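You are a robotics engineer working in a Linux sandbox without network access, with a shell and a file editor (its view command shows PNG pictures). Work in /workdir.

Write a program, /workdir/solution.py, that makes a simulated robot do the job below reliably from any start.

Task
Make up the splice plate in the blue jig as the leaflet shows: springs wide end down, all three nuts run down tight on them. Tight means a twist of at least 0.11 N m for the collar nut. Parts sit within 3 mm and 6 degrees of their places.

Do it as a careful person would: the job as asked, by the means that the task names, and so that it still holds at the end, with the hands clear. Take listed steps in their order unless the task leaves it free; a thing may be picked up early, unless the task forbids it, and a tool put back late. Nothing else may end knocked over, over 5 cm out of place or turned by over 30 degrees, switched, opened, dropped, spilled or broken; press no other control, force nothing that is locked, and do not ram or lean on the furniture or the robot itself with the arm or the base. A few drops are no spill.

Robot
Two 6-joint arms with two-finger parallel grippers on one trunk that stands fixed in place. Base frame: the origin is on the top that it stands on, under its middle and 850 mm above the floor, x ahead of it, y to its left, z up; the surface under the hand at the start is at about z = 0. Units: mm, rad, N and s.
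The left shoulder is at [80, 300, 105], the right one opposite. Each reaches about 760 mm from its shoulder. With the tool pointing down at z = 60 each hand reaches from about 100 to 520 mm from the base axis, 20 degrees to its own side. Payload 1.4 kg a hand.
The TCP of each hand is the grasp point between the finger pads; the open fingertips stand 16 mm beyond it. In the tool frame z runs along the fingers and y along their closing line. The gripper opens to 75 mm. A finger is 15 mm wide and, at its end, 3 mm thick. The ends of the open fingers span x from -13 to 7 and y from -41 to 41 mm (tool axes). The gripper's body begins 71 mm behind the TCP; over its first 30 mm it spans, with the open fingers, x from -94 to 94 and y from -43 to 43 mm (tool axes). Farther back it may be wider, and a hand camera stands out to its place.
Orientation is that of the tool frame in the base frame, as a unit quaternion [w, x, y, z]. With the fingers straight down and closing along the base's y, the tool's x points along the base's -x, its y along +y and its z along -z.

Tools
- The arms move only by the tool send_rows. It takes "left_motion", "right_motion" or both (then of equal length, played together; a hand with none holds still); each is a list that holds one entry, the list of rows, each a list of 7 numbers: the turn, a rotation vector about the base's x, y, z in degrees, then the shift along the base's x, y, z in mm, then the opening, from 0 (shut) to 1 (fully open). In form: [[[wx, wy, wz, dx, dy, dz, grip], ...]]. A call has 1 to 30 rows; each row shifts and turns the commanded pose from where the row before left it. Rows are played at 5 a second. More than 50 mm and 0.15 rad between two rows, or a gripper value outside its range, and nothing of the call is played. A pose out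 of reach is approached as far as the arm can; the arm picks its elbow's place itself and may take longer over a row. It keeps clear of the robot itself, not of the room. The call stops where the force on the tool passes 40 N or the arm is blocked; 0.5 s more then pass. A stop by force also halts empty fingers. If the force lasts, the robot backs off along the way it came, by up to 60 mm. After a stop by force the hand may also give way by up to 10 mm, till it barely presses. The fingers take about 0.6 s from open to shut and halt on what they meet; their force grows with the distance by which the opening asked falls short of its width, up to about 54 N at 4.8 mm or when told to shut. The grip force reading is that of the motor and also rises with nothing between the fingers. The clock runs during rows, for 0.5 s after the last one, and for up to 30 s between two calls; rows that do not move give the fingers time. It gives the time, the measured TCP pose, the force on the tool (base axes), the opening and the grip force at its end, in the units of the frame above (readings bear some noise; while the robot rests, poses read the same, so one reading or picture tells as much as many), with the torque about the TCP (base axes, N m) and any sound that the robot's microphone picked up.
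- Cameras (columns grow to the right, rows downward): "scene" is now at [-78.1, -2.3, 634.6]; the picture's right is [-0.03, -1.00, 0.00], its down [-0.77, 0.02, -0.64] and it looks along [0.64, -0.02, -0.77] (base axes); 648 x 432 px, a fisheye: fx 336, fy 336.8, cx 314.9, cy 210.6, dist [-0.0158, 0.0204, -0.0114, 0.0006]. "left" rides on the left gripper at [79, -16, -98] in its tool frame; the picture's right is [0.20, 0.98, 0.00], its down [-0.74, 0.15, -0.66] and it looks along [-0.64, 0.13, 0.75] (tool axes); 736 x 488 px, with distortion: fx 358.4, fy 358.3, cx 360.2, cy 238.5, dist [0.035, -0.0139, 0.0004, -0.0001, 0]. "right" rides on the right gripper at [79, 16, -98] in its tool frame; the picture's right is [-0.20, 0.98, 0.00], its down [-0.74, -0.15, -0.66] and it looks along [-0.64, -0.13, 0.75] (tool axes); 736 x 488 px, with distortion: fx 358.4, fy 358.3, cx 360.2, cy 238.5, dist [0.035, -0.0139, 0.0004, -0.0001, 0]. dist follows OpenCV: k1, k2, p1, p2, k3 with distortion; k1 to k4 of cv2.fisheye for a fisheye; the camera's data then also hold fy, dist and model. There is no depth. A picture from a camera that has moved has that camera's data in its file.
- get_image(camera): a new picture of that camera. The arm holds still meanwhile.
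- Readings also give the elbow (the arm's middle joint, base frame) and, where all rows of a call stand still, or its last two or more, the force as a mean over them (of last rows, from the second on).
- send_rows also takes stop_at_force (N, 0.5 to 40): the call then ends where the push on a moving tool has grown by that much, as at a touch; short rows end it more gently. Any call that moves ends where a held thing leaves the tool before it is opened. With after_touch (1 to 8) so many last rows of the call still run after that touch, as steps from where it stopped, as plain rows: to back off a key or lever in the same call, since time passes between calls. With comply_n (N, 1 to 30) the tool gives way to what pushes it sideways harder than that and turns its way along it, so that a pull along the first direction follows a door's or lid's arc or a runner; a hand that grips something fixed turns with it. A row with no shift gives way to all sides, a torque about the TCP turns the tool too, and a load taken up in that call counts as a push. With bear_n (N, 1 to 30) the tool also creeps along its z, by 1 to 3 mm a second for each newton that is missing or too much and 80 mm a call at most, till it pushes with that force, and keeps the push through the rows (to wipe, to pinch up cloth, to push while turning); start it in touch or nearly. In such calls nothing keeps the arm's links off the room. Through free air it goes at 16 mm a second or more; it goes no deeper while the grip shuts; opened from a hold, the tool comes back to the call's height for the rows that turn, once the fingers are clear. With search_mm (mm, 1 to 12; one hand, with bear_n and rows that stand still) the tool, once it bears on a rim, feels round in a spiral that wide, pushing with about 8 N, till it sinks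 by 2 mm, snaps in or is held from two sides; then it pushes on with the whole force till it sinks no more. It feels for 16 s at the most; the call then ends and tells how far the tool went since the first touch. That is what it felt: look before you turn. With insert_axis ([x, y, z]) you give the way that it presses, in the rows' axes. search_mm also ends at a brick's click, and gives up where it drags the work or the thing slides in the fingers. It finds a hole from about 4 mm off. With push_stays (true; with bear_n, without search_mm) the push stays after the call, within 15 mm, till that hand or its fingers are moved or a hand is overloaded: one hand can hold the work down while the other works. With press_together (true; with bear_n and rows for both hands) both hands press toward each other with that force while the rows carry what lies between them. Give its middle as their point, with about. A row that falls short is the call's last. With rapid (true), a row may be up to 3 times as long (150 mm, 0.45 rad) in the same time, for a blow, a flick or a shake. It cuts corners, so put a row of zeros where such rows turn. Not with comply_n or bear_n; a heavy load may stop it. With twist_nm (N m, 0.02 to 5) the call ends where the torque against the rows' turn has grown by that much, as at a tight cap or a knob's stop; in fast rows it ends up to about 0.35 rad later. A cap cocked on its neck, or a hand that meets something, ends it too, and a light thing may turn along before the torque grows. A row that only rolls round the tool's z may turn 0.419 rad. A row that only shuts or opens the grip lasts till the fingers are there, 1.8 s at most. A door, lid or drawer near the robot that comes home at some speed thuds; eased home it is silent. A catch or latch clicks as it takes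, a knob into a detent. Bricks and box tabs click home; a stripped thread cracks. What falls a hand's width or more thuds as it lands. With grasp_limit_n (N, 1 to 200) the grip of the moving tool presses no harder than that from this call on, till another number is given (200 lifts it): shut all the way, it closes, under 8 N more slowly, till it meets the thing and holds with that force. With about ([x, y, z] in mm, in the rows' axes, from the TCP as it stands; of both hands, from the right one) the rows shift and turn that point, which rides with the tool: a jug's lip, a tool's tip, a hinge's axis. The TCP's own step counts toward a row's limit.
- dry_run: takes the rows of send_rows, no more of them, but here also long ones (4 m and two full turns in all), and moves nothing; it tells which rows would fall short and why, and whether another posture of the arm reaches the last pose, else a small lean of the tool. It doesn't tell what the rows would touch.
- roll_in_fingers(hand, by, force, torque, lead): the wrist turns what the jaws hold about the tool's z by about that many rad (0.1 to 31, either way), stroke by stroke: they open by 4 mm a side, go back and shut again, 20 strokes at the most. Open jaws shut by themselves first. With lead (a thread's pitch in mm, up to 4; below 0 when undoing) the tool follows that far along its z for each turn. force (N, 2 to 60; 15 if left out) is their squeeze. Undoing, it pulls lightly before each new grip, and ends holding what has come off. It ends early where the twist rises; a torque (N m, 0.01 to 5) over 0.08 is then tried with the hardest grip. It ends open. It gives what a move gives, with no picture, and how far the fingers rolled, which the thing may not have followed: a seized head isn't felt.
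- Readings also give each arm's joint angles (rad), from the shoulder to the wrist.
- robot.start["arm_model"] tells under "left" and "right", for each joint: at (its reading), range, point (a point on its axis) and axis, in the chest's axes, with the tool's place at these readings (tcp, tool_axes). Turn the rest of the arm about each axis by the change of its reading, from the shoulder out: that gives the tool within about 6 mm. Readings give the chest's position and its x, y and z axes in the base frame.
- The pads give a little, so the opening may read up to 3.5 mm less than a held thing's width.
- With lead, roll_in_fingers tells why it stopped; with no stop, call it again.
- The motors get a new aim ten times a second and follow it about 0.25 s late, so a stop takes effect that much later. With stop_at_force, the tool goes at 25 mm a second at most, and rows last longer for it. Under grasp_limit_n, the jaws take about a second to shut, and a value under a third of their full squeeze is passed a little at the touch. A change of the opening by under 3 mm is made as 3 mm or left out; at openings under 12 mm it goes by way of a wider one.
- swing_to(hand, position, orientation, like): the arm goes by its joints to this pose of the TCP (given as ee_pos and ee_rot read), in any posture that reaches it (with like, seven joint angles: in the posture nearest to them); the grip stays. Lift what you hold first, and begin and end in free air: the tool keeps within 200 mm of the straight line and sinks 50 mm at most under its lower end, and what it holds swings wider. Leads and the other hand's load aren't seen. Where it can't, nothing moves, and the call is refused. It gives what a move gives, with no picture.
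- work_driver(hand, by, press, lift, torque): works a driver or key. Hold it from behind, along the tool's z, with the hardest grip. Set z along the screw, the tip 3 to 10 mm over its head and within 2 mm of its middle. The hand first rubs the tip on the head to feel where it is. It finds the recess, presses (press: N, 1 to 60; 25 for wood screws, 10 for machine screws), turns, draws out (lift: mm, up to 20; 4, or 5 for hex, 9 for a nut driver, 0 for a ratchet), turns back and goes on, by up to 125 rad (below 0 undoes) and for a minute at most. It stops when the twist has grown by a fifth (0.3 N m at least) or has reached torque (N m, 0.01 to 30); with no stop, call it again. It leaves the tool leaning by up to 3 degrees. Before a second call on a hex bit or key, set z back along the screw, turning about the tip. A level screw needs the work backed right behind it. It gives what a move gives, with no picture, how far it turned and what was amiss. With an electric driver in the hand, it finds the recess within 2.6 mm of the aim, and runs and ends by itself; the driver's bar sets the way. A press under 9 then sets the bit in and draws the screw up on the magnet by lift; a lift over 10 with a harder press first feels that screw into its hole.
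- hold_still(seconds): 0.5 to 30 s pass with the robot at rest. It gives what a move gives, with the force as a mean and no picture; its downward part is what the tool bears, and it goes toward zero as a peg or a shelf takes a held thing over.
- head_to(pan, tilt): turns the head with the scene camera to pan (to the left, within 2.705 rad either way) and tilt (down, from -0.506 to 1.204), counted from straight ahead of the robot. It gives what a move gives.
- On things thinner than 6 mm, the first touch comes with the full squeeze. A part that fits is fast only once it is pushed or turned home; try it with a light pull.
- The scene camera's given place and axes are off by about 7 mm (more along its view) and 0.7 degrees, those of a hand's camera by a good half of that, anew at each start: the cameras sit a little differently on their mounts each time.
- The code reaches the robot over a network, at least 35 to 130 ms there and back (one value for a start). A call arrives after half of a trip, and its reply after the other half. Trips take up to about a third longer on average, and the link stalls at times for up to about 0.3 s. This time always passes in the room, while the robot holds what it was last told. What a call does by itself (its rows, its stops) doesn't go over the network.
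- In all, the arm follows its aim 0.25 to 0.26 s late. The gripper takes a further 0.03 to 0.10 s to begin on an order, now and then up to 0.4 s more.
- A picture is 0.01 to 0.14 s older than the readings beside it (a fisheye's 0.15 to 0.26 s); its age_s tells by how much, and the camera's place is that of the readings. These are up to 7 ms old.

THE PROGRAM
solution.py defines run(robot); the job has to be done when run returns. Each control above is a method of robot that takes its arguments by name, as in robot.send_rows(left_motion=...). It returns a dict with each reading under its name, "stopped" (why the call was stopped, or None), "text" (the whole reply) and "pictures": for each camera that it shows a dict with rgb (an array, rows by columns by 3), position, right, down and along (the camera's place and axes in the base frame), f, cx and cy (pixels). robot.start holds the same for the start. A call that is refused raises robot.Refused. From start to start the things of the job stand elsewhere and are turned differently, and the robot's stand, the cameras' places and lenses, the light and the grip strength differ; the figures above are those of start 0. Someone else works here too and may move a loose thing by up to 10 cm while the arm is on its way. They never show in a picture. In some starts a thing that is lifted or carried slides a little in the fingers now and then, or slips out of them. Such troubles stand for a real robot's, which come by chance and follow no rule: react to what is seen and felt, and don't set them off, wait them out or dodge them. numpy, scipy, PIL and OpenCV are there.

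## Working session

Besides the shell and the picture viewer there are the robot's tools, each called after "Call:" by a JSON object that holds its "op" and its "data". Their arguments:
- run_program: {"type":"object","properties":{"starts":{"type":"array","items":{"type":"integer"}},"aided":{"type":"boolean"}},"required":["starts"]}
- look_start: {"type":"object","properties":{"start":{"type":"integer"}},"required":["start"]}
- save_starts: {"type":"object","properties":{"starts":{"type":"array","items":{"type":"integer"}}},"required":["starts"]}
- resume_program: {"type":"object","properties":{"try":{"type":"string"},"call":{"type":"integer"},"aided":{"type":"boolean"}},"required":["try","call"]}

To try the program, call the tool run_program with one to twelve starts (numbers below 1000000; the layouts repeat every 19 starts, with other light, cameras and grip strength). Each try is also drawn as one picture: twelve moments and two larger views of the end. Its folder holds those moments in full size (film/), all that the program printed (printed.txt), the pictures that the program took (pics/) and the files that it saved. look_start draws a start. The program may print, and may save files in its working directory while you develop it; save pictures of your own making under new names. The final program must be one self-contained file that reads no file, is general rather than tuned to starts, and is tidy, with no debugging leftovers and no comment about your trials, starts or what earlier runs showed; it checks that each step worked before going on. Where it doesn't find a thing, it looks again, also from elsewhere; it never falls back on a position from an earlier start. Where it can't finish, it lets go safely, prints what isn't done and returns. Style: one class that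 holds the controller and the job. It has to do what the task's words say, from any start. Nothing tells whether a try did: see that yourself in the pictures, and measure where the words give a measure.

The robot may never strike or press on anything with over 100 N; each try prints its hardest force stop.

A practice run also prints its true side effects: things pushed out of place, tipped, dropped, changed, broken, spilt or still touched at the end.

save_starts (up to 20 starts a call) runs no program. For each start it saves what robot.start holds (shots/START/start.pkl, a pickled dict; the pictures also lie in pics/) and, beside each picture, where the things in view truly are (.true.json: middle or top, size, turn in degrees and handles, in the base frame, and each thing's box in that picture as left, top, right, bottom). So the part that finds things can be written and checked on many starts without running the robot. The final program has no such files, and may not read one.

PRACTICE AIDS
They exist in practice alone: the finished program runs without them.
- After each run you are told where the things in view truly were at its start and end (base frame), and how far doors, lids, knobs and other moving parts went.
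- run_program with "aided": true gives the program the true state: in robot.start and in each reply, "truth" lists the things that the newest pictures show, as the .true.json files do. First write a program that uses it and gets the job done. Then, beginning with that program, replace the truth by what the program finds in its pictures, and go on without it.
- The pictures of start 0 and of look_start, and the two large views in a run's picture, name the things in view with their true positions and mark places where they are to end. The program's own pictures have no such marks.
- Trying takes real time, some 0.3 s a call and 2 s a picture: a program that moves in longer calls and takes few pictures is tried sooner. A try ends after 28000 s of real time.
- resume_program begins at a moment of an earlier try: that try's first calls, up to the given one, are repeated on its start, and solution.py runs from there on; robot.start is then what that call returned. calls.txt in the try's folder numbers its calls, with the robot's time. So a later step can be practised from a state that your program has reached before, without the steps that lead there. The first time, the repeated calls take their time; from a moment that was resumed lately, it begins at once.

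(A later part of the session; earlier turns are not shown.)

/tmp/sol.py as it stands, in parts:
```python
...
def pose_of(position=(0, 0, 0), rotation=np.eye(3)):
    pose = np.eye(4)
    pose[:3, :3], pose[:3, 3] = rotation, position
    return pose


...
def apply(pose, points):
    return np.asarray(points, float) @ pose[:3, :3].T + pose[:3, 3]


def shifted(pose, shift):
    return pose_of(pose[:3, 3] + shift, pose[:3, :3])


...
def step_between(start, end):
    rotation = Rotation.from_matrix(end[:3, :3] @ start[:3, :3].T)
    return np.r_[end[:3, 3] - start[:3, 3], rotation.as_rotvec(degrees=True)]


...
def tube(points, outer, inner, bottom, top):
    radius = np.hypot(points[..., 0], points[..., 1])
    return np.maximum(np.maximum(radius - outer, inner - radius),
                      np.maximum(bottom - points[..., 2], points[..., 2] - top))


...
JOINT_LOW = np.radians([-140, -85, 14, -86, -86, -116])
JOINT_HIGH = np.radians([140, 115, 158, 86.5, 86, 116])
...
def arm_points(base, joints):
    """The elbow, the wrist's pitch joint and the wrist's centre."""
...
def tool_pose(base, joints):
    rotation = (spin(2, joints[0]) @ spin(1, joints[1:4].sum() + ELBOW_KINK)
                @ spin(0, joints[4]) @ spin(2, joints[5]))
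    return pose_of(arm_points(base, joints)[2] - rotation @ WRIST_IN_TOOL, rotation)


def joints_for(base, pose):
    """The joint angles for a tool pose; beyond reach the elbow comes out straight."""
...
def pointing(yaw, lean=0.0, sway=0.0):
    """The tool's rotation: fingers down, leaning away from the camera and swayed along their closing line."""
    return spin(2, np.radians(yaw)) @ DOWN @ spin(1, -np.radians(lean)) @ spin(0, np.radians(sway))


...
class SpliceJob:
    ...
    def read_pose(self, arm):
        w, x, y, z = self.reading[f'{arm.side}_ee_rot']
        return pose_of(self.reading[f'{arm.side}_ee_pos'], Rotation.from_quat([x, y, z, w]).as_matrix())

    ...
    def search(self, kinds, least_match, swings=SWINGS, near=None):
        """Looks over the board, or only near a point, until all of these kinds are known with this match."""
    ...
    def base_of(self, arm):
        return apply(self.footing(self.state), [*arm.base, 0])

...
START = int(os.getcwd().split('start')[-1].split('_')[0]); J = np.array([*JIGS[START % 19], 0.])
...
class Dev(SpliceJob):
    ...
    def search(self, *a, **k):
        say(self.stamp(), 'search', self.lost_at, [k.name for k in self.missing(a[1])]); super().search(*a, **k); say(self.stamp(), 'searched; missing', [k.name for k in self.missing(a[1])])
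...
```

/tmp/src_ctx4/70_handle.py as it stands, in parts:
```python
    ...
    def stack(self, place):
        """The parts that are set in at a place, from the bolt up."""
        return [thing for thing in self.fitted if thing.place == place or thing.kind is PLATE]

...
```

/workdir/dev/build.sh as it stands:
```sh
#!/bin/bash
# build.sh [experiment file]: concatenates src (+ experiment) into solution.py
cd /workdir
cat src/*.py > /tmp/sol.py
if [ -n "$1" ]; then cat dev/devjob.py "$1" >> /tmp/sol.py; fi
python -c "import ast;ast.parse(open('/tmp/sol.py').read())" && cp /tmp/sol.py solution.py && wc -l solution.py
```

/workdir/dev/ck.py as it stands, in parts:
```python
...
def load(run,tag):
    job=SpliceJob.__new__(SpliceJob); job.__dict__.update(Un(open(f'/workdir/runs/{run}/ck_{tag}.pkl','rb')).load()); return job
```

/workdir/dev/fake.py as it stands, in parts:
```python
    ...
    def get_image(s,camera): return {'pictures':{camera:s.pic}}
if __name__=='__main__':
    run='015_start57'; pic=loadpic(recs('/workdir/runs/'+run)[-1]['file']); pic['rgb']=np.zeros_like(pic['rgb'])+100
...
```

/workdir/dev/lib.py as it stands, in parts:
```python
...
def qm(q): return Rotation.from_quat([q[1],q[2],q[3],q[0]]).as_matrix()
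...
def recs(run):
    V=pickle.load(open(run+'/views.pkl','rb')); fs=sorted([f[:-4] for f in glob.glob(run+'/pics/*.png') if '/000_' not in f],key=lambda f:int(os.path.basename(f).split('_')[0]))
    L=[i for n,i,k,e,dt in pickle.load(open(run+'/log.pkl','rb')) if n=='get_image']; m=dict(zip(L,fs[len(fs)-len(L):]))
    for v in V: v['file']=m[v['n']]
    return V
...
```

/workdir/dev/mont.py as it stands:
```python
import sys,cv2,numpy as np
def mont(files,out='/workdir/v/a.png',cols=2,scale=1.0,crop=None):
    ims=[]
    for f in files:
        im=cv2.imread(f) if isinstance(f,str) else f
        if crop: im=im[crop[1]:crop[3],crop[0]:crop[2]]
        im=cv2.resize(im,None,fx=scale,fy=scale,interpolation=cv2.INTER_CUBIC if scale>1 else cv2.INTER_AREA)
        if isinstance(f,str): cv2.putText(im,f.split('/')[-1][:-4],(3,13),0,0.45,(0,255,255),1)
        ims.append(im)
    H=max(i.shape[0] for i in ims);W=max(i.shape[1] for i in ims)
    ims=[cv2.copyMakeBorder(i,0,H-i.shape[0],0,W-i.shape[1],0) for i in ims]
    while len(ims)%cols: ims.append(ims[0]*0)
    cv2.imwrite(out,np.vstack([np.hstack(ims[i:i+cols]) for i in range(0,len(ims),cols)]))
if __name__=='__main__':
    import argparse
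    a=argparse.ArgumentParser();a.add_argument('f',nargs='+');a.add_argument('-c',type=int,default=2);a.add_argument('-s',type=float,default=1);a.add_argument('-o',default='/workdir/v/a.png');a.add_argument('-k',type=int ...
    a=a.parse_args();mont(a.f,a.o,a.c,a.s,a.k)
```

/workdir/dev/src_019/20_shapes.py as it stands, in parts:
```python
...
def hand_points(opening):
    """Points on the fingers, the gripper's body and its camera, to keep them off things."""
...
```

```bash
cd /workdir; awk '/CHECKPOINT nut-100/{f=1} f' runs/020_start148/dev.txt | cut -c1-200 | head -70
```

```text
CHECKPOINT nut-100 851
 854 t1446  seat 0.69 spring [ -1.1 -99.2  57. ] lean 0.1 yaw 46 | true [ -1. -99.  57.] tilt 0 yaw 53.0
 856 t1451  seat 0.67 spring [ -1.2 -99.6  57. ] lean 0.2 yaw 91 | true [ -1. -99.  57.] tilt 0 yaw 53.0
 858 t1454  seat 0.74 spring [ -0.9 -99.7  57. ] lean 0.1 yaw 135 | true [ -1. -99.  57.] tilt 0 yaw 53.0
 858 t1454  merged 0.74 spring [ -1.  -99.4  57. ] lean 0.1 yaw 135 | true [ -1. -99.  57.] tilt 0 yaw 53.0
 858 t1454 ATTEMPT nut -100.0 cpu 237
 858 t1454  plan nut -100.0 ('right', 'lean', 0, 'lvl', 8.5, 'bite', 3.5, 'open', 38, 'give', 0.0, 'direct')
   SHORT 859 right hand out of reach, approached as far as the arm can: row 14 (row 14: the arm would meet the robot's body; short by 11.0 mm and 0.017 rad)
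 860 t1458  locate 0.69 nut [ -96.5 -417.7   18.5] lean 0.1 yaw 30 | true [ -94. -418.   19.] tilt 0 yaw 150.0
   SHORT 861 right hand out of reach, approached as far as the arm can: row 5 (row 5: the arm would meet the robot's body; short by 5.0 mm and 0.0 rad)
 862 t1460  locate 0.69 nut [ -97.1 -417.6   18.5] lean 0.3 yaw 31 | true [ -94. -418.   19.] tilt 0 yaw 150.0
   SHORT 863 right hand out of reach, approached as far as the arm can: row 1 (row 1: the arm would meet the robot's body; short by 8.0 mm and 0.0 rad)
 864 t1462  adv 2 short 31.5 miss [ 4.7  0.  34.9] F [-1.2, 1.5, -2.3]
 864 t1462  width 37.9
 864 t1462 TROUBLE RuntimeError('the fingers met something on their way to the nut') ['attempt', 'bring', 'take', 'take', 'close_on']
 867 t1466 ATTEMPT nut -100.0 cpu 238
 869 t1470  locate 0.70 nut [ -98.1 -417.7   18.5] lean 0.2 yaw 90 | true [ -94. -418.   19.] tilt 0 yaw 150.0
 869 t1470  plan nut -100.0 ('right', 'lean', 0, 'lvl', 8.5, 'bite', 3.5, 'open', 38, 'give', 0.0, 'direct')
   SHORT 870 right hand out of reach, approached as far as the arm can: row 2 (row 2: the arm would meet the robot's body; short by 5.0 mm and 0.087 rad)
 871 t1472  locate 0.71 nut [ -98.7 -417.9   18.5] lean 0.2 yaw 30 | true [ -94. -418.   19.] tilt 0 yaw 150.0
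   SHORT 872 right hand out of reach, approached as far as the arm can: row 6 (row 6: the arm would meet the robot's body; short by 8.0 mm and 0.035 rad)
 873 t1474  locate 0.71 nut [ -97.4 -417.9   18.5] lean 0.3 yaw 30 | true [ -94. -418.   19.] tilt 0 yaw 150.0
   SHORT 874 right hand out of reach, approached as far as the arm can: row 1 (row 1: the arm would meet the robot's body; short by 4.0 mm and 0.035 rad)
   SHORT 875 right hand out of reach, approached as far as the arm can: row 1 (row 1: the arm would meet the robot's body; short by 8.0 mm and 0.052 rad)
 876 t1477  adv 3 short 32.6 miss [ 1.9 -0.4 40.3] F [0.1, -0.3, -2.0]
 876 t1477  width 37.9
 876 t1477 TROUBLE RuntimeError('the fingers met something on their way to the nut') ['attempt', 'bring', 'take', 'take', 'close_on']
 879 t1481 ATTEMPT nut -100.0 cpu 240
 881 t1488  locate 0.70 nut [ -98.3 -420.6   10.4] lean 140.7 yaw -2 | true [ -94. -418.   19.] tilt 0 yaw 150.0
 881 t1488  plan nut -100.0 ('right', 'lean', 145, 'lvl', 0.5, 'bite', 3.5, 'open', 45, 'give', 4.5, 'relay')
   SHORT 882 right hand out of reach, approached as far as the arm can: row 2 (row 2: the arm would meet the robot's body; short by 7.0 mm and 0.087 rad)
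 883 t1492  locate 0.71 nut [ -97.1 -417.6   19.1] lean 2.8 yaw 30 | true [ -94. -418.   19.] tilt 0 yaw 150.0
 883 t1492  plan nut -100.0 ('right', 'lean', 0, 'lvl', 8.5, 'bite', 3.5, 'open', 38, 'give', 0.0, 'direct')
   SHORT 884 right hand out of reach, approached as far as the arm can: row 8 (row 8: the arm would meet the robot's body; short by 1.0 mm and 0.07 rad)
 885 t1495  locate 0.71 nut [ -98.5 -417.6   18.5] lean 0.1 yaw 30 | true [ -94. -418.   19.] tilt 0 yaw 150.0
   SHORT 886 right hand out of reach, approached as far as the arm can: row 1 (row 1: the arm would meet the robot's body; short by 3.0 mm and 0.07 rad)
 887 t1497  locate 0.71 nut [ -98.3 -417.7   18.5] lean 0.1 yaw 30 | true [ -94. -418.   19.] tilt 0 yaw 150.0
   REFUSED 887 send_rows row 1 steps farther than a row can; nothing moved
 887 t1497  width 37.0
 887 t1497 TROUBLE Refused('row 1 steps farther than a row can; nothing moved') ['attempt', 'bring', 'take', 'take', 'close_on', 'advance', 'advance', 'play', 'call', 'call', '_answer']
 887 t1497 ATTEMPT nut -100.0 cpu 246
 889 t1499  locate 0.78 nut [ -97.6 -417.9   18.2] lean 0.3 yaw 29 | true [ -94. -418.   19.] tilt 0 yaw 150.0
 889 t1499  plan nut -100.0 ('right', 'lean', 0, 'lvl', 8.5, 'bite', 3.5, 'open', 38, 'give', 0.0, 'direct')
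   SHORT 890 right hand out of reach, approached as far as the arm can: row 9 (row 9: the arm would meet the robot's body; short by 2.0 mm and 0.087 rad)
 891 t1502  locate 0.78 nut [ -96.5 -417.8   18.5] lean 0.2 yaw 89 | true [ -94. -418.   19.] tilt 0 yaw 150.0
   SHORT 892 right hand out of reach, approached as far as the arm can: row 7 (row 7: the arm would meet the robot's body; short by 6.0 mm and 0.07 rad)
 893 t1505  locate 0.78 nut [ -97.4 -417.8   18.4] lean 0.4 yaw 31 | true [ -94. -418.   19.] tilt 0 yaw 150.0
   SHORT 894 right hand out of reach, approached as far as the arm can: row 1 (row 1: the arm would meet the robot's body; short by 8.0 mm and 0.122 rad)
 895 t1506  adv 2 short 35.2 miss [-0.8 -1.5 40.2] F [-0.8, 0.1, -0.6]
 895 t1506  width 37.9
 895 t1506 TROUBLE RuntimeError('the fingers met something on their way to the nut') ['attempt', 'bring', 'take', 'take', 'close_on']
 898 t1511 ATTEMPT nut -100.0 cpu 248
 900 t1514  locate 0.78 nut [ -97.3 -417.8   18.5] lean 0.2 yaw 90 | true [ -94. -418.   19.] tilt 0 yaw 150.0
 900 t1514  plan nut -100.0 ('right', 'lean', 0, 'lvl', 8.5, 'bite', 3.5, 'open', 38, 'give', 0.0, 'direct')
   SHORT 901 right hand out of reach, approached as far as the arm can: row 2 (row 2: the arm would meet the robot's body; short by 4.0 mm and 0.07 rad)
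 902 t1516  locate 0.78 nut [ -97.9 -417.8   18.5] lean 0.2 yaw 30 | true [ -94. -418.   19.] tilt 0 yaw 150.0
   SHORT 903 right hand out of reach, approached as far as the arm can: row 6 (row 6: the arm would meet the robot's body; short by 4.0 mm and 0.017 rad)
 904 t1518  locate 0.78 nut [ -97.2 -417.6   18.4] lean 0.3 yaw 31 | true [ -94. -418.   19.] tilt 0 yaw 150.0
   SHORT 905 right hand out of reach, approached as far as the arm can: row 1 (row 1: the arm would meet the robot's body; short by 8.0 mm and 0.052 rad)
 906 t1520  adv 2 short 33.5 miss [ 2.  -1.5 38.4] F [-0.2, 0.1, -1.0]
 906 t1520  width 39.5
 906 t1520 TROUBLE RuntimeError('the fingers met something on their way to the nut') ['attempt', 'bring', 'take', 'take', 'close_on']
 909 t1524 ATTEMPT nut -100.0 cpu 250
 911 t1531  locate 0.78 nut [ -98.  -417.8   18.5] lean 0.2 yaw 91 | true [ -94. -418.   19.] tilt 0 yaw 150.0
 911 t1531  plan nut -100.0 ('right', 'lean', 0, 'lvl', 8.5, 'bite', 3.5, 'open', 38, 'give', 0.0, 'direct')
   SHORT 912 right hand out of reach, approached as far as the arm can: row 25 (row 25: the arm would meet the robot's body; short by 8.0 mm and 0.105 rad)
 913 t1538  locate 0.78 nut [ -98.4 -417.7   18.8] lean 1.2 yaw 90 | true [ -94. -418.   19.] tilt 0 yaw 150.0
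   SHORT 914 right hand out of reach, approached as far as the arm can: row 5 (row 5: the arm would meet the robot's body; short by 8.0 mm and 0.035 rad)
 915 t1540  locate 0.78 nut [ -97.7 -417.9   18.5] lean 0.3 yaw 31 | true [ -94. -418.   19.] tilt 0 yaw 150.0
   SHORT 916 right hand out of reach, approached as far as the arm can: row 1 (row 1: the arm would meet the robot's body; short by 8.0 mm and 0.052 rad)
```

```bash
cd /workdir; ls -d runs/*_start* | awk -F start '{if ($2%19==15) print}'; grep -h "SHORT" runs/0{16,17,18,20}_start*/dev.txt | sed 's/.*(row [0-9]*: //; s/; short.*//' | sort | uniq -c; grep -c "SHORT" runs/0{16,17,18,20}_start*/dev.txt | grep -v ":0"; awk '/CHECKPOINT nut-100/{f=1} f' runs/020_start148/dev.txt | grep "plan\|adv\|TROUBLE" | cut -c1-130 | sed -n '14,80p' | grep -v TROUBLE
```

```text
runs/020_start148
     84 joint 4 at its end (1 is at the shoulder)
      1 joint 4, 6 at its end (1 is at the shoulder)
      2 joint 6 at its end (1 is at the shoulder)
      5 the arm can't take that pose from this posture
     10 the arm would meet the other arm
     68 the arm would meet the robot's body
runs/016_start78/dev.txt:1
runs/016_start79/dev.txt:1
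runs/016_start81/dev.txt:1
runs/016_start89/dev.txt:1
runs/016_start90/dev.txt:2
runs/017_start106/dev.txt:34
runs/017_start108/dev.txt:3
runs/017_start111/dev.txt:3
runs/017_start90/dev.txt:1
runs/017_start94/dev.txt:1
runs/017_start97/dev.txt:2
runs/018_start109/dev.txt:2
runs/018_start119/dev.txt:2
runs/018_start125/dev.txt:37
runs/018_start132/dev.txt:2
runs/020_start145/dev.txt:3
runs/020_start146/dev.txt:9
runs/020_start147/dev.txt:1
runs/020_start148/dev.txt:62
runs/020_start153/dev.txt:1
runs/020_start157/dev.txt:1
 906 t1520  adv 2 short 33.5 miss [ 2.  -1.5 38.4] F [-0.2, 0.1, -1.0]
 911 t1531  plan nut -100.0 ('right', 'lean', 0, 'lvl', 8.5, 'bite', 3.5, 'open', 38, 'give', 0.0, 'direct')
 917 t1541  adv 2 short 37.0 miss [ 2.3 -0.7 41.7] F [0.1, 0.1, -2.7]
1191 t2170  plan nut -100.0 None
1228 t2254  plan nut -100.0 ('right', 'lean', 0, 'lvl', 8.5, 'bite', 3.5, 'open', 38, 'give', 0.0, 'direct')
1234 t2261  adv 2 short 37.9 miss [-1.4 -0.1 42.7] F [-0.8, -0.5, -2.1]
1239 t2269  plan nut -100.0 ('right', 'lean', 0, 'lvl', 8.5, 'bite', 3.5, 'open', 38, 'give', 0.0, 'direct')
1245 t2276  adv 2 short 30.9 miss [ 1.8 -2.3 37.2] F [-1.5, 1.3, -1.2]
1250 t2286  plan nut -100.0 ('right', 'lean', 0, 'lvl', 8.5, 'bite', 3.5, 'open', 38, 'give', 0.0, 'direct')
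1256 t2297  adv 2 short 33.6 miss [ 1.4 -2.  37.3] F [0.0, 0.3, -2.0]
1261 t2306  plan nut -100.0 ('right', 'lean', 0, 'lvl', 8.5, 'bite', 3.5, 'open', 38, 'give', 0.0, 'direct')
1267 t2314  adv 2 short 35.1 miss [-1.  -1.7 39.9] F [-0.5, -0.2, -2.7]
1272 t2321  plan nut -100.0 ('right', 'lean', 0, 'lvl', 8.5, 'bite', 3.5, 'open', 38, 'give', 0.0, 'direct')
1278 t2328  adv 2 short 32.0 miss [ 1.5 -3.3 36.1] F [-2.2, 0.7, -2.1]
1283 t2338  plan nut -100.0 ('right', 'lean', 0, 'lvl', 8.5, 'bite', 3.5, 'open', 38, 'give', 0.0, 'direct')
1289 t2349  adv 2 short 32.6 miss [ 1.5 -1.8 36.6] F [0.3, 0.5, -2.2]
1294 t2358  plan nut -100.0 ('right', 'lean', 0, 'lvl', 8.5, 'bite', 3.5, 'open', 38, 'give', 0.0, 'direct')
1300 t2365  adv 2 short 32.6 miss [ 0.3 -1.7 37.3] F [0.1, -0.3, -2.4]
1305 t2372  plan nut -100.0 ('right', 'lean', 0, 'lvl', 8.5, 'bite', 3.5, 'open', 38, 'give', 0.0, 'direct')
1311 t2379  adv 2 short 32.6 miss [ 2.6 -2.2 37.6] F [-1.4, 0.4, -2.0]
1316 t2389  plan nut -100.0 ('right', 'lean', 0, 'lvl', 8.5, 'bite', 3.5, 'open', 38, 'give', 0.0, 'direct')
1322 t2400  adv 2 short 34.4 miss [ 1.8 -2.3 39. ] F [0.0, 0.4, -1.8]
1327 t2409  plan nut -100.0 ('right', 'lean', 0, 'lvl', 8.5, 'bite', 3.5, 'open', 38, 'give', 0.0, 'direct')
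1333 t2416  adv 2 short 36.8 miss [-0.7 -1.1 41.4] F [-1.4, -0.8, -2.2]
1338 t2424  plan nut -100.0 ('right', 'lean', 0, 'lvl', 8.5, 'bite', 3.5, 'open', 38, 'give', 0.0, 'direct')
1344 t2430  adv 2 short 30.8 miss [ 1.7 -2.7 35.9] F [0.4, 1.2, -2.6]
1349 t2440  plan nut -100.0 ('right', 'lean', 0, 'lvl', 8.5, 'bite', 3.5, 'open', 38, 'give', 0.0, 'direct')
1355 t2451  adv 2 short 36.4 miss [ 0.8 -1.4 39.9] F [-0.5, -0.8, -2.2]
1360 t2460  plan nut -100.0 ('right', 'lean', 0, 'lvl', 8.5, 'bite', 3.5, 'open', 38, 'give', 0.0, 'direct')
1366 t2467  adv 2 short 33.5 miss [-0.2 -1.2 37.1] F [0.2, 0.7, -2.0]
```

```bash
cd /workdir/dev; cat > t148.py <<'E'
from ck import *
run='020_start148'; job=load(run,'nut-100'); arm=job.arms[1]
L=pickle.load(open(f'/workdir/runs/{run}/log.pkl','rb'))
print(job.base_of(arm),arm.base)
for name,n,k,e,dt in L:
    if n>858 and name=='send_rows' and 'reach' in e['text'] and n<1100:
        P=pose_of(e['right_ee_pos'],qm(e['right_ee_rot'])); q=np.degrees(joints_for(arm.base,P))
        pts=apply(P,hand_points(round(e['right_width']))); r=np.hypot(*(pts[:,:2]-arm.base).T)
        print(n,P[:3,3].round(),q.round(),'minr %.0f at'%r.min(),pts[r.argmin()].round(),[l for l in e['text'].split('\n') if 'reach' in l][0][-45:])
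V=recs('/workdir/runs/'+run); fs=[v['file']+'.png' for v in V if v['n'] in(860,869,881)]
mont(fs+[f'/workdir/runs/{run}/film/'+sorted(os.listdir(f'/workdir/runs/{run}/film'))[-1]],scale=.8)
E
OMP_NUM_THREADS=1 python t148.py | head -50; sed -n 180,205p ../src/20_shapes.py; ls ../runs/020_start148/film
```

```text
[-181.75 -350.88    0.  ] [  60. -300.]
859 [ 148. -365.   99.] [-18. -28. 118.  80.   0. -51.] minr 68 at [  95. -358.  177.] robot's body; short by 11.0 mm and 0.017 rad)
861 [ 138. -365.   69.] [-20. -30. 126.  74.  -0. -53.] minr 62 at [ 110. -336.  133.] he robot's body; short by 5.0 mm and 0.0 rad)
863 [ 138. -365.   68.] [-20. -30. 126.  74.  -0. -53.] minr 62 at [ 110. -336.  133.] he robot's body; short by 8.0 mm and 0.0 rad)
870 [ 140. -366.  110.] [-26. -27. 115.  82.  -1. -40.] minr 50 at [  75. -348.  188.]  robot's body; short by 5.0 mm and 0.087 rad)
872 [ 135. -366.   73.] [-23. -29. 125.  75.  -1. -49.] minr 59 at [  83. -354.  150.]  robot's body; short by 8.0 mm and 0.035 rad)
874 [ 135. -366.   69.] [-23. -30. 126.  74.  -1. -51.] minr 60 at [  82. -356.  146.]  robot's body; short by 4.0 mm and 0.035 rad)
875 [ 135. -366.   69.] [-23. -30. 126.  74.  -1. -51.] minr 60 at [  82. -356.  146.]  robot's body; short by 8.0 mm and 0.052 rad)
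882 [ 134. -363.  118.] [-53. -28. 114.  84.   0.  29.] minr 28 at [  87. -294.  195.]  robot's body; short by 7.0 mm and 0.087 rad)
884 [ 124. -355.  118.] [-39. -30. 115.  84.   1.   1.] minr 7 at [  56. -294.  247.] e robot's body; short by 1.0 mm and 0.07 rad)
886 [ 124. -355.  118.] [-39. -30. 115.  84.   1.   1.] minr 7 at [  56. -295.  247.] e robot's body; short by 3.0 mm and 0.07 rad)
890 [ 129. -367.  107.] [-32. -27. 116.  82.  -0. -30.] minr 30 at [  57. -330.  187.]  robot's body; short by 2.0 mm and 0.087 rad)
892 [ 132. -366.   72.] [-25. -29. 125.  75.  -0. -44.] minr 53 at [  82. -348.  150.] e robot's body; short by 6.0 mm and 0.07 rad)
894 [ 132. -366.   72.] [-25. -29. 125.  75.  -0. -44.] minr 53 at [  82. -348.  149.]  robot's body; short by 8.0 mm and 0.122 rad)
901 [ 140. -366.  110.] [-26. -27. 115.  82.  -1. -40.] minr 50 at [  75. -348.  188.] e robot's body; short by 4.0 mm and 0.07 rad)
903 [ 135. -366.   70.] [-23. -30. 125.  75.  -1. -50.] minr 60 at [  82. -356.  148.]  robot's body; short by 4.0 mm and 0.017 rad)
905 [ 136. -367.   70.] [-23. -29. 125.  74.  -1. -51.] minr 62 at [  83. -357.  147.]  robot's body; short by 8.0 mm and 0.052 rad)
912 [ 143. -370.  104.] [-25. -31. 118.  80.  -1. -46.] minr 59 at [  87. -353.  177.]  robot's body; short by 8.0 mm and 0.105 rad)
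914 [ 135. -366.   74.] [-22. -32. 125.  75.  -0. -50.] minr 59 at [  80. -355.  150.]  robot's body; short by 8.0 mm and 0.035 rad)
916 [ 135. -367.   74.] [-22. -31. 125.  75.  -0. -50.] minr 59 at [  81. -356.  150.]  robot's body; short by 8.0 mm and 0.052 rad)
1038 [ 202. -419.  171.] [-41. -20.  95.  78.  -1.  -1.] minr 65 at [ 108. -344.  273.] he other arm; short by 21.0 mm and 0.017 rad)
1040 [ 202. -419.  171.] [-41. -20.  95.  78.  -1.  -1.] minr 65 at [ 108. -344.  273.]  the other arm; short by 6.0 mm and 0.07 rad)
1044 [ 202. -419.  171.] [-41. -20.  95.  78.  -1.  -1.] minr 65 at [ 108. -344.  273.]  robot's body; short by 4.0 mm and 0.035 rad)


def hand_solid(points, opening):
    return np.min([finger_solid(points, opening), box(points, 52, 43, -200, -64, -42),
                   box(points, 26, 38, -125, -73, 70), box(points, 52, opening / 2 + 26, -80, -58, -42)], 0)


@lru_cache(None)
def hand_points(opening):
    """Points on the fingers, the gripper's body and its camera, to keep them off things."""
    def block(*ranges):
        return np.stack(np.meshgrid(*[np.linspace(*limits) for limits in ranges]), -1).reshape(-1, 3)

    fingers = []
    for z in (FINGER_TIP, 9, 0, -11, -22, -34, -46, -60):
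        far, inner, outer = (np.interp(z, FINGER_Z, line) for line in (FINGER_FAR, FINGER_INNER, FINGER_OUTER))
        across = block((far, FINGER_NEAR, 2 + int((FINGER_NEAR - far) / 13)), (inner, outer, 2), (z, z, 1))
        fingers += [(across + [0, opening / 2, 0]) * [1, side, 1] for side in (-1, 1)]
    return np.vstack(fingers + [block((-94, 10, 7), (-43, 43, 6), (-100, -62, 2)),
                                block((45, 96, 4), (-38, 38, 5), (-125, -73, 2)),
                                block((-78, -8, 2), (-35, 35, 2), (-200, -135, 3))])


00_0s.png
01_53s.png
02_140s.png
03_258s.png
04_416s.png
05_640s.png
06_878s.png
07_1206s.png
08_1492s.png
09_1839s.png
10_2155s.png
11_2474s.png
```

View /workdir/v/a.png

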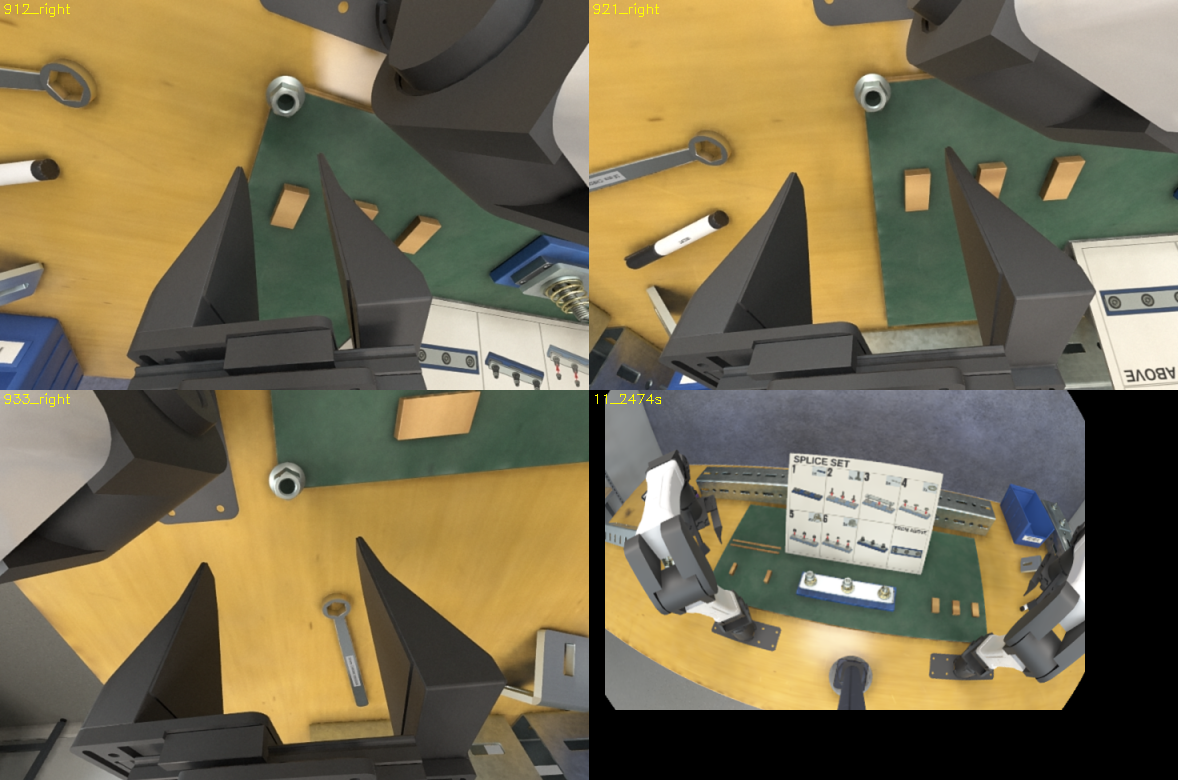

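```bash
cd /workdir; ls runs | sed 's/_start/ /' | awk '{print $2%19}' | sort -n | uniq -c | tr '\n' ';'; ls runs | cut -c1-3 | uniq -c | tr '\n' ';'; echo; grep -n "other arm" runs/0{16,17,18,20}_start*/dev.txt | cut -c1-200; grep -c "robot's body" runs/0{16,17,18,20}_start*/dev.txt | grep -v ":0"
cat > dev/e10.py <<'E'
def main(R, job):
    rng = np.random.default_rng(START); out = []; robot = R._r
    side = START % 2; arm = job.arms[side]
    q0 = joints_for(arm.base, job.read_pose(arm))
    while len(out) < 450:
        r, az, z = rng.uniform(70, 200), np.radians(rng.uniform(-100, 100)), rng.uniform(12, 130) if rng.random() < .4 else rng.uniform(12, 60)
        P = pose_of((arm.base[0] + r * np.cos(az), arm.base[1] + r * np.sin(az), z), pointing(np.degrees(az) + rng.uniform(-150, 150), rng.uniform(-35, 35), rng.uniform(-15, 15) * (rng.random() < .3)))
        q = joints_for(arm.base, P)
        if np.any(q < JOINT_LOW) or np.any(q > JOINT_HIGH) or abs(q[0]) > 1.9: continue
        Q = shifted(P, np.r_[130 * np.cos(q[0]), 130 * np.sin(q[0]), 40]); q1 = joints_for(arm.base, Q); q1[3] = min(q1[3], 1.45); q1[0] = q[0]
        path = [q0 + s * (q1 - q0) for s in np.linspace(0, 1, 7)] + [q1 + s * (q - q1) for s in np.linspace(0, 1, 25)[1:]]
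        poses = [tool_pose(arm.base, a) for a in path]; poses[0] = job.read_pose(arm); g = float(rng.choice([.5, .5, .7]))
        rows = [[*map(float, s[3:]), *map(float, s[:3]), g] for s in (step_between(a, b) for a, b in zip(poses, poses[1:]))]
        try: o = robot.dry_run(**{arm.side + '_motion': [rows]})
        except robot.Refused as e: o = {'text': 'REFUSED ' + str(e)}
        out.append((side, np.array(path), g, {k: v for k, v in o.items() if k != 'pictures'}))
    pickle.dump(out, open('dry.pkl', 'wb'))
E
dev/build.sh dev/e10.py
```

```text
     17 0;      9 1;      7 2;      4 3;      2 4;     10 5;      3 6;      5 7;      9 8;      3 9;      2 10;      9 11;      2 12;      8 13;      8 14;      1 15;      8 16;      3 17;      9 18;      1 002;      1 003;      4 004;      1 005;      1 006;      2 007;      2 008;      6 009;      2 010;      4 011;      3 012;      8 013;     12 014;     12 015;     12 016;     12 017;     12 018;     12 019;     12 020;
runs/016_start90/dev.txt:22:   SHORT 46 left hand out of reach, approached as far as the arm can: row 2 (row 2: the arm would meet the other arm; short by 5.0 mm and 0.0 rad)
runs/017_start90/dev.txt:24:   SHORT 46 left hand out of reach, approached as far as the arm can: row 2 (row 2: the arm would meet the other arm; short by 5.0 mm and 0.0 rad)
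runs/018_start109/dev.txt:21:   SHORT 46 left hand out of reach, approached as far as the arm can: row 2 (row 2: the arm would meet the other arm; short by 17.0 mm and 0.017 rad)
runs/020_start145/dev.txt:17:   SHORT 46 left hand out of reach, approached as far as the arm can: row 5 (row 5: the arm would meet the other arm; short by 4.0 mm and 0.0 rad)
runs/020_start145/dev.txt:18:   SHORT 48 left hand out of reach, approached as far as the arm can: row 1 (row 1: the arm would meet the other arm; short by 9.0 mm and 0.052 rad)
runs/020_start145/dev.txt:19:   SHORT 61 right hand out of reach, approached as far as the arm can: row 3 (row 3: the arm would meet the other arm; short by 26.0 mm and 0.052 rad)
runs/020_start147/dev.txt:19:   SHORT 54 left hand out of reach, approached as far as the arm can: row 2 (row 2: the arm would meet the other arm; short by 12.0 mm and 0.0 rad)
runs/020_start148/dev.txt:409:   SHORT 1038 left hand out of reach, approached as far as the arm can: row 26 (row 26: the arm would meet the other arm; short by 21.0 mm and 0.017 rad)
runs/020_start148/dev.txt:410:   SHORT 1040 left hand out of reach, approached as far as the arm can: row 1 (row 1: the arm would meet the other arm; short by 6.0 mm and 0.07 rad)
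runs/020_start148/dev.txt:412:   SHORT 1151 right hand out of reach, approached as far as the arm can: row 1 (row 1: the arm would meet the other arm; short by 6.0 mm and 0.052 rad)
runs/017_start97/dev.txt:2
runs/018_start125/dev.txt:7
runs/020_start148/dev.txt:59
2312 solution.py
```

Call:
{"op": "run_program", "data": {"starts": [0,1,2,3], "aided": true}}

```text
start 0: the program ran to its end; ended at 37 s after 450 calls; force stops 0; side effects: none; picture: runs/021_start0/film.png
truly, at the start (base frame, mm): splice plate middle [280.0, 393.0, 27.0], turned -90.0 degrees; bare bolt middle [224.0, 330.0, 38.0], turned 135.0 degrees; dished washer middle [280.0, -155.0, 23.0], turned -90.0 degrees; cone spring middle [344.0, -168.0, 23.0], turned -151.0 degrees; bare bolt middle [206.0, 414.0, 38.0], turned -150.0 degrees; dished washer middle [280.0, -220.0, 23.0], turned -90.0 degrees; cone spring middle [369.0, -224.0, 23.0], turned 128.0 degrees; bare bolt middle [210.0, 212.0, 38.0], turned 118.0 degrees; dished washer middle [280.0, -285.0, 23.0], turned -90.0 degrees; cone spring middle [350.0, -285.0, 23.0], turned -90.0 degrees; collar nut middle [315.0, -95.0, 19.0], turned 154.0 degrees; collar nut middle [420.0, -220.0, 19.0], turned -90.0 degrees; collar nut middle [232.0, -313.0, 19.0], turned 175.0 degrees; bolt jig middle [280.0, 100.0, 24.0], turned -90.0 degrees; green kit board middle [375.0, 100.0, 12.0], turned -90.0 degrees; leaflet middle [473.0, 100.0, 145.0], turned -90.0 degrees
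truly, at the end (base frame, mm): splice plate middle [280.0, 393.0, 27.0], turned -90.0 degrees; bare bolt middle [224.0, 330.0, 38.0], turned 135.0 degrees; dished washer middle [280.0, -155.0, 23.0], turned -90.0 degrees; cone spring middle [344.0, -168.0, 23.0], turned -151.0 degrees; bare bolt middle [206.0, 414.0, 38.0], turned -150.0 degrees; dished washer middle [280.0, -220.0, 23.0], turned -90.0 degrees; cone spring middle [369.0, -224.0, 23.0], turned 128.0 degrees; bare bolt middle [210.0, 212.0, 38.0], turned 118.0 degrees; dished washer middle [280.0, -285.0, 23.0], turned -90.0 degrees; cone spring middle [350.0, -285.0, 23.0], turned -90.0 degrees; collar nut middle [315.0, -95.0, 19.0], turned 154.0 degrees; collar nut middle [420.0, -220.0, 19.0], turned -90.0 degrees; collar nut middle [232.0, -313.0, 19.0], turned 175.0 degrees; bolt jig middle [280.0, 100.0, 24.0], turned -90.0 degrees; green kit board middle [375.0, 100.0, 12.0], turned -90.0 degrees; leaflet middle [473.0, 100.0, 145.0], turned -90.0 degrees

start 1: the program ran to its end; ended at 22 s after 450 calls; force stops 0; side effects: none; picture: runs/021_start1/film.png
truly, at the start (base frame, mm): splice plate middle [280.0, 393.0, 27.0], turned -90.0 degrees; bare bolt middle [468.0, 552.0, 6.0], turned -67.0 degrees; dished washer middle [280.0, -155.0, 23.0], turned -90.0 degrees; cone spring middle [181.0, -119.0, 23.0], turned -15.0 degrees; bare bolt middle [457.0, 360.0, 38.0], turned 21.0 degrees; dished washer middle [280.0, -220.0, 23.0], turned -90.0 degrees; cone spring middle [471.0, -175.0, 23.0], turned -115.0 degrees; bare bolt middle [351.0, 60.0, 38.0], turned -85.0 degrees; dished washer middle [280.0, -285.0, 23.0], turned -90.0 degrees; cone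 spring middle [395.0, -339.0, 17.0], turned 67.0 degrees; collar nut middle [303.0, -100.0, 19.0], turned 51.0 degrees; collar nut middle [490.0, -252.0, 19.0], turned 103.0 degrees; collar nut middle [473.0, -341.0, 7.0], turned 61.0 degrees; bolt jig middle [280.0, 100.0, 24.0], turned -90.0 degrees; green kit board middle [375.0, 100.0, 12.0], turned -90.0 degrees; leaflet middle [473.0, 100.0, 145.0], turned -90.0 degrees
truly, at the end (base frame, mm): splice plate middle [280.0, 393.0, 27.0], turned -90.0 degrees; bare bolt middle [468.0, 552.0, 6.0], turned -67.0 degrees; dished washer middle [280.0, -155.0, 23.0], turned -90.0 degrees; cone spring middle [181.0, -119.0, 23.0], turned -15.0 degrees; bare bolt middle [457.0, 360.0, 38.0], turned 21.0 degrees; dished washer middle [280.0, -220.0, 23.0], turned -90.0 degrees; cone spring middle [471.0, -175.0, 23.0], turned -115.0 degrees; bare bolt middle [351.0, 60.0, 38.0], turned -85.0 degrees; dished washer middle [280.0, -285.0, 23.0], turned -90.0 degrees; cone spring middle [395.0, -339.0, 17.0], turned 67.0 degrees; collar nut middle [303.0, -100.0, 19.0], turned 51.0 degrees; collar nut middle [490.0, -252.0, 19.0], turned 103.0 degrees; collar nut middle [473.0, -341.0, 7.0], turned 61.0 degrees; bolt jig middle [280.0, 100.0, 24.0], turned -90.0 degrees; green kit board middle [375.0, 100.0, 12.0], turned -90.0 degrees; leaflet middle [473.0, 100.0, 145.0], turned -90.0 degrees

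start 2: the program ran to its end; ended at 41 s after 450 calls; force stops 0; side effects: none; picture: runs/021_start2/film.png
truly, at the start (base frame, mm): splice plate middle [280.0, 293.0, 27.0], turned -90.0 degrees; bare bolt middle [469.0, 313.0, 38.0], turned 123.0 degrees; dished washer middle [280.0, -255.0, 23.0], turned -90.0 degrees; cone spring middle [190.0, -5.0, 23.0], turned -144.0 degrees; bare bolt middle [505.0, 266.0, 38.0], turned -145.0 degrees; dished washer middle [280.0, -320.0, 23.0], turned -90.0 degrees; cone spring middle [350.0, -320.0, 23.0], turned -90.0 degrees; bare bolt middle [222.0, 162.0, 38.0], turned 77.0 degrees; dished washer middle [280.0, -385.0, 23.0], turned -90.0 degrees; cone spring middle [388.0, -435.0, 18.0], turned 71.0 degrees; collar nut middle [212.0, -121.0, 19.0], turned 11.0 degrees; collar nut middle [420.0, -320.0, 19.0], turned -90.0 degrees; slotted rail middle [645.0, 392.0, 50.0], turned -89.0 degrees; slotted rail middle [650.0, -191.0, 50.0], turned -90.0 degrees; sprung washer middle [649.0, 152.0, 111.0], slid to 8.0 (shut 0.0, open 18.0); hammer bolt middle [649.0, 152.0, 115.0], turned -89.0 degrees
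truly, at the end (base frame, mm): splice plate middle [280.0, 293.0, 27.0], turned -90.0 degrees; bare bolt middle [469.0, 313.0, 38.0], turned 123.0 degrees; dished washer middle [280.0, -255.0, 23.0], turned -90.0 degrees; cone spring middle [190.0, -5.0, 23.0], turned -144.0 degrees; bare bolt middle [505.0, 266.0, 38.0], turned -145.0 degrees; dished washer middle [280.0, -320.0, 23.0], turned -90.0 degrees; cone spring middle [350.0, -320.0, 23.0], turned -90.0 degrees; bare bolt middle [222.0, 162.0, 38.0], turned 77.0 degrees; dished washer middle [280.0, -385.0, 23.0], turned -90.0 degrees; cone spring middle [388.0, -435.0, 18.0], turned 71.0 degrees; collar nut middle [212.0, -121.0, 19.0], turned 11.0 degrees; collar nut middle [420.0, -320.0, 19.0], turned -90.0 degrees; slotted rail middle [645.0, 392.0, 50.0], turned -89.0 degrees; slotted rail middle [650.0, -191.0, 50.0], turned -90.0 degrees; sprung washer middle [649.0, 152.0, 111.0], slid to 8.0 (shut 0.0, open 18.0); hammer bolt middle [649.0, 152.0, 115.0], turned -89.0 degrees
truly, parts that move: sprung washer slides from 0 (shut) to 18 (open) mm: 8 at the start, 8 to 8 on the way, 8 at the end

start 3: the program ran to its end; ended at 60 s after 450 calls; force stops 0; side effects: none; picture: runs/021_start3/film.png
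truly, at the start (base frame, mm): splice plate middle [280.0, 393.0, 27.0], turned -90.0 degrees; dished washer middle [280.0, -155.0, 23.0], turned -90.0 degrees; cone spring middle [342.0, -147.0, 23.0], turned -95.0 degrees; bare bolt middle [461.0, 408.0, 38.0], turned 69.0 degrees; dished washer middle [280.0, -220.0, 23.0], turned -90.0 degrees; cone spring middle [350.0, -220.0, 23.0], turned -90.0 degrees; bare bolt middle [402.0, 543.0, 26.0], turned 59.0 degrees; dished washer middle [280.0, -285.0, 23.0], turned -90.0 degrees; cone spring middle [485.0, -238.0, 23.0], turned -94.0 degrees; collar nut middle [320.0, -65.0, 19.0], turned -23.0 degrees; collar nut middle [405.0, -233.0, 19.0], turned 146.0 degrees; collar nut middle [420.0, -285.0, 19.0], turned -90.0 degrees; bolt jig middle [280.0, 100.0, 24.0], turned -90.0 degrees; green kit board middle [375.0, 100.0, 12.0], turned -90.0 degrees; leaflet middle [473.0, 100.0, 145.0], turned -90.0 degrees; short bracket middle [470.0, -580.0, 6.0], turned -20.0 degrees
truly, at the end (base frame, mm): splice plate middle [280.0, 393.0, 27.0], turned -90.0 degrees; dished washer middle [280.0, -155.0, 23.0], turned -90.0 degrees; cone spring middle [342.0, -147.0, 23.0], turned -95.0 degrees; bare bolt middle [461.0, 408.0, 38.0], turned 69.0 degrees; dished washer middle [280.0, -220.0, 23.0], turned -90.0 degrees; cone spring middle [350.0, -220.0, 23.0], turned -90.0 degrees; bare bolt middle [402.0, 543.0, 26.0], turned 59.0 degrees; dished washer middle [280.0, -285.0, 23.0], turned -90.0 degrees; cone spring middle [485.0, -238.0, 23.0], turned -94.0 degrees; collar nut middle [320.0, -65.0, 19.0], turned -23.0 degrees; collar nut middle [405.0, -233.0, 19.0], turned 146.0 degrees; collar nut middle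 [420.0, -285.0, 19.0], turned -90.0 degrees; bolt jig middle [280.0, 100.0, 24.0], turned -90.0 degrees; green kit board middle [375.0, 100.0, 12.0], turned -90.0 degrees; leaflet middle [473.0, 100.0, 145.0], turned -90.0 degrees; short bracket middle [470.0, -580.0, 6.0], turned -20.0 degrees
```

```bash
cd /workdir/dev; cat > dry.py <<'E'
from lib import *
import re
D=sum([pickle.load(open(f,'rb')) for f in sorted(glob.glob('/workdir/runs/021_start*/dry.pkl'))],[])
if __name__=='__main__':
    print(D[0][3].keys())
    seen=Counter()
    for side,path,g,o in D:
        key=re.sub(r'[-\d.]+','#',o['text']); key=re.sub(r'(#, )+','',key)
        seen[key]+=1
        if seen[key]==1 and len(seen)<8: print(repr(o['text'][:600]))
    for k,n in seen.most_common(12): print(n,k[:300].replace('\n',' | '))
E
OMP_NUM_THREADS=1 python dry.py
```

```text
dict_keys(['stopped', 'text', 'every row is in reach', 'truth'])
'every row is in reach'
"left hand would fall short: row 29, 30 (row 29: the arm would meet the robot's body; short by 8.0 mm and 0.0 rad; no clear posture reaches the last pose from here)"
"left hand would fall short: row 26, 27, 28, 29, 30 (row 26: the arm would meet the robot's body; short by 7.0 mm and 0.0 rad; no clear posture reaches the last pose from here; it does with the tool turned by [-0.017, 0.524, -0.087] rad about the base axes)"
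"left hand would fall short: row 12, 13, 14, 15, 16, 17, 18, 19, 20, 21, 22, 23, 24, 25, 26, 27, 28, 29, 30 (row 12: the arm would meet the robot's body; short by 7.0 mm and 0.0 rad; another posture of the arm reaches the last pose)"
"right hand would fall short: row 14, 15, 16, 17, 18, 19, 20, 21, 22, 23, 24, 25, 26, 27, 28, 29, 30 (row 14: the arm would meet the robot's body; short by 7.0 mm and 0.0 rad; no clear posture reaches the last pose from here)"
"right hand would fall short: row 22, 23, 24, 25, 26, 27, 28, 29, 30 (row 22: the arm would meet the robot's body; short by 4.0 mm and 0.0 rad; no clear posture reaches the last pose from here; it does with the tool turned by [0.017, 0.506, -0.105] rad about the base axes)"
"right hand would fall short: row 6, 7, 8, 9, 10, 11, 12, 13, 14, 15, 16, 17, 18, 19, 20, 21, 22, 23, 24, 25, 26, 27, 28, 29, 30 (row 6: the arm would meet the robot's body; short by 3.0 mm and 0.017 rad; another posture of the arm reaches the last pose)"
866 every row is in reach
270 right hand would fall short: row # (row #: the arm would meet the robot's body; short by # mm and # rad; no clear posture reaches the last pose from here)
266 left hand would fall short: row # (row #: the arm would meet the robot's body; short by # mm and # rad; no clear posture reaches the last pose from here)
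186 left hand would fall short: row # (row #: the arm would meet the robot's body; short by # mm and # rad; no clear posture reaches the last pose from here; it does with the tool turned by [#] rad about the base axes)
178 right hand would fall short: row # (row #: the arm would meet the robot's body; short by # mm and # rad; no clear posture reaches the last pose from here; it does with the tool turned by [#] rad about the base axes)
20 right hand would fall short: row # (row #: the arm would meet the robot's body; short by # mm and # rad; another posture of the arm reaches the last pose)
14 left hand would fall short: row # (row #: the arm would meet the robot's body; short by # mm and # rad; another posture of the arm reaches the last pose)
```

```bash
cd /workdir/dev; cat > dry2.py <<'E'
from dry import *
from scipy.optimize import minimize
Q=[];Y=[];G=[]
for side,path,g,o in D:
    m=re.search(r'\(row (\d+): ',o['text'])
    sg=1 if side==0 else 1
    if not m: Q+= [path[-1],path[-4]]; Y+=[1,1]; G+=[g,g]
    else:
        k=int(m.group(1))
        if k<8: continue
        Q+=[path[k-1],path[k]]; Y+=[1,0]; G+=[g,g]
        if 'no clear' in o['text'] and k<28: Q.append(path[min(30,k+3)]); Y.append(0); G.append(g)
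Q=np.array(Q);Y=np.array(Y);G=np.array(G)
P=np.array([tool_pose(np.zeros(2),np.r_[0,q[1:]]) for q in Q]); A=np.array([arm_points(np.zeros(2),np.r_[0,q[1:]]) for q in Q])
pickle.dump((Q,Y,G,P,A),open('dryfit.pkl','wb'))
H=np.array([apply(p,hand_points(38)) for p in P])
def report(name,c):
    print(name,'free pct',np.percentile(c[Y==1],[0,1,5,20,50]),'blocked pct',np.percentile(c[Y==0],[50,80,95,99,100]))
for top in (60,100,130,170): report(f'tube{top}',tube(H,0,-99,-99,top).min(1))
for z in (60,80,105,130): report(f'capsule{z}',np.linalg.norm(H-np.stack([0*H[...,0],0*H[...,0],np.clip(H[...,2],0,z)],-1),axis=-1).min(1))
S=np.array([20,0,105.])
E_=A[:,0]; t=np.clip(((H-S)*(E_-S)[:,None]).sum(-1)/264**2,0,1); report('upper',np.linalg.norm(H-S-t[...,None]*(E_-S)[:,None],axis=-1).min(1))
E
OMP_NUM_THREADS=1 python dry2.py
```

```text
tube60 free pct [15.42 36.85 55.34 76.04 95.56] blocked pct [ 70.35  82.96 101.46 141.19 280.72]
tube100 free pct [ 7.29 23.15 41.88 64.9  91.31] blocked pct [ 62.84  81.   100.39 141.19 280.72]
tube130 free pct [ 6.18 16.08 33.62 61.46 90.18] blocked pct [ 61.84  80.82  99.84 141.19 280.72]
tube170 free pct [ 2.42 10.53 29.18 59.75 89.9 ] blocked pct [ 61.69  80.81  99.84 141.19 280.72]
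capsule60 free pct [ 20.39  42.06  66.39  88.06 109.58] blocked pct [ 81.36  94.7  111.16 167.88 313.35]
capsule80 free pct [ 13.34  32.79  55.92  80.17 103.11] blocked pct [ 72.53  87.62 105.9  159.05 305.24]
capsule105 free pct [ 6.89 23.49 46.32 71.82 96.66] blocked pct [ 66.36  82.73 103.61 150.3  296.7 ]
capsule130 free pct [ 6.18 17.12 36.34 65.02 93.06] blocked pct [ 63.7   81.33 101.52 144.61 290.06]
upper free pct [ 0.23  9.24 25.8  49.13 74.69] blocked pct [ 47.53  64.14  83.9  117.46 216.89]
```

```bash
cd /workdir/dev; cat > dry3.py <<'E'
from dry import *
from scipy.optimize import minimize, least_squares
B=[];FR=[]
for side,path,g,o in D:
    m=re.search(r'\(row (\d+): ',o['text']); sg=1 if side==0 else -1
    if not m: FR.append(np.r_[path[-1],sg,g])
    else:
        k=int(m.group(1)); sh=float(re.search(r'short by ([\d.]+)',o['text']).group(1))
        if k>=8: B.append(np.r_[(path[k-1]+path[k])/2,sg,g,sh,k])
B=np.array(B);FR=np.array(FR); print(len(B),len(FR),np.percentile(B[:,8],[5,50,95]))
P=np.array([tool_pose(np.zeros(2),np.r_[0,q[1:6]]) for q in B])
W=np.array([tool_pose(np.array([60,300*q[6]]),q[:6]) for q in B])
import matplotlib; matplotlib.use('Agg'); import matplotlib.pyplot as plt
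f,ax=plt.subplots(2,3,figsize=(15,10)); ax=ax.ravel()
for a,pt,name in zip(ax,((0,0,0),(-43,0,-80),(-43,0,-167)),('tcp','body','wrist')):
    X=np.array([apply(p,pt) for p in P]); s=a.scatter(np.hypot(X[:,0],X[:,1]),X[:,2],c=np.abs(np.degrees(B[:,5])),s=8); a.set_title(name); a.set_aspect('equal'); plt.colorbar(s)
ax[3].scatter(W[:,0,3],W[:,1,3],s=8); ax[3].set_aspect('equal')
X=np.array([apply(p,(-43,0,-80)) for p in P]); ax[4].scatter(np.degrees(B[:,5]),np.hypot(X[:,0],X[:,1]),c=X[:,2],s=8)
s=ax[5].scatter(np.degrees(B[:,2]),np.degrees(B[:,3]),c=np.abs(np.degrees(B[:,5])),s=8); ax[5].scatter(np.degrees(FR[:,2]),np.degrees(FR[:,3]),c='r',s=2)
plt.tight_layout(); plt.savefig('/workdir/v/a.png',dpi=75)
pickle.dump((B,FR),open('dryfit.pkl','wb'))
E
OMP_NUM_THREADS=1 python dry3.py
```

```text
846 866 [3. 6. 9.]Traceback (most recent call last):
  File "/workdir/dev/dry3.py", line 13, in <module>
    import matplotlib; matplotlib.use('Agg'); import matplotlib.pyplot as plt
    ^^^^^^^^^^^^^^^^^
ModuleNotFoundError: No module named 'matplotlib'
```

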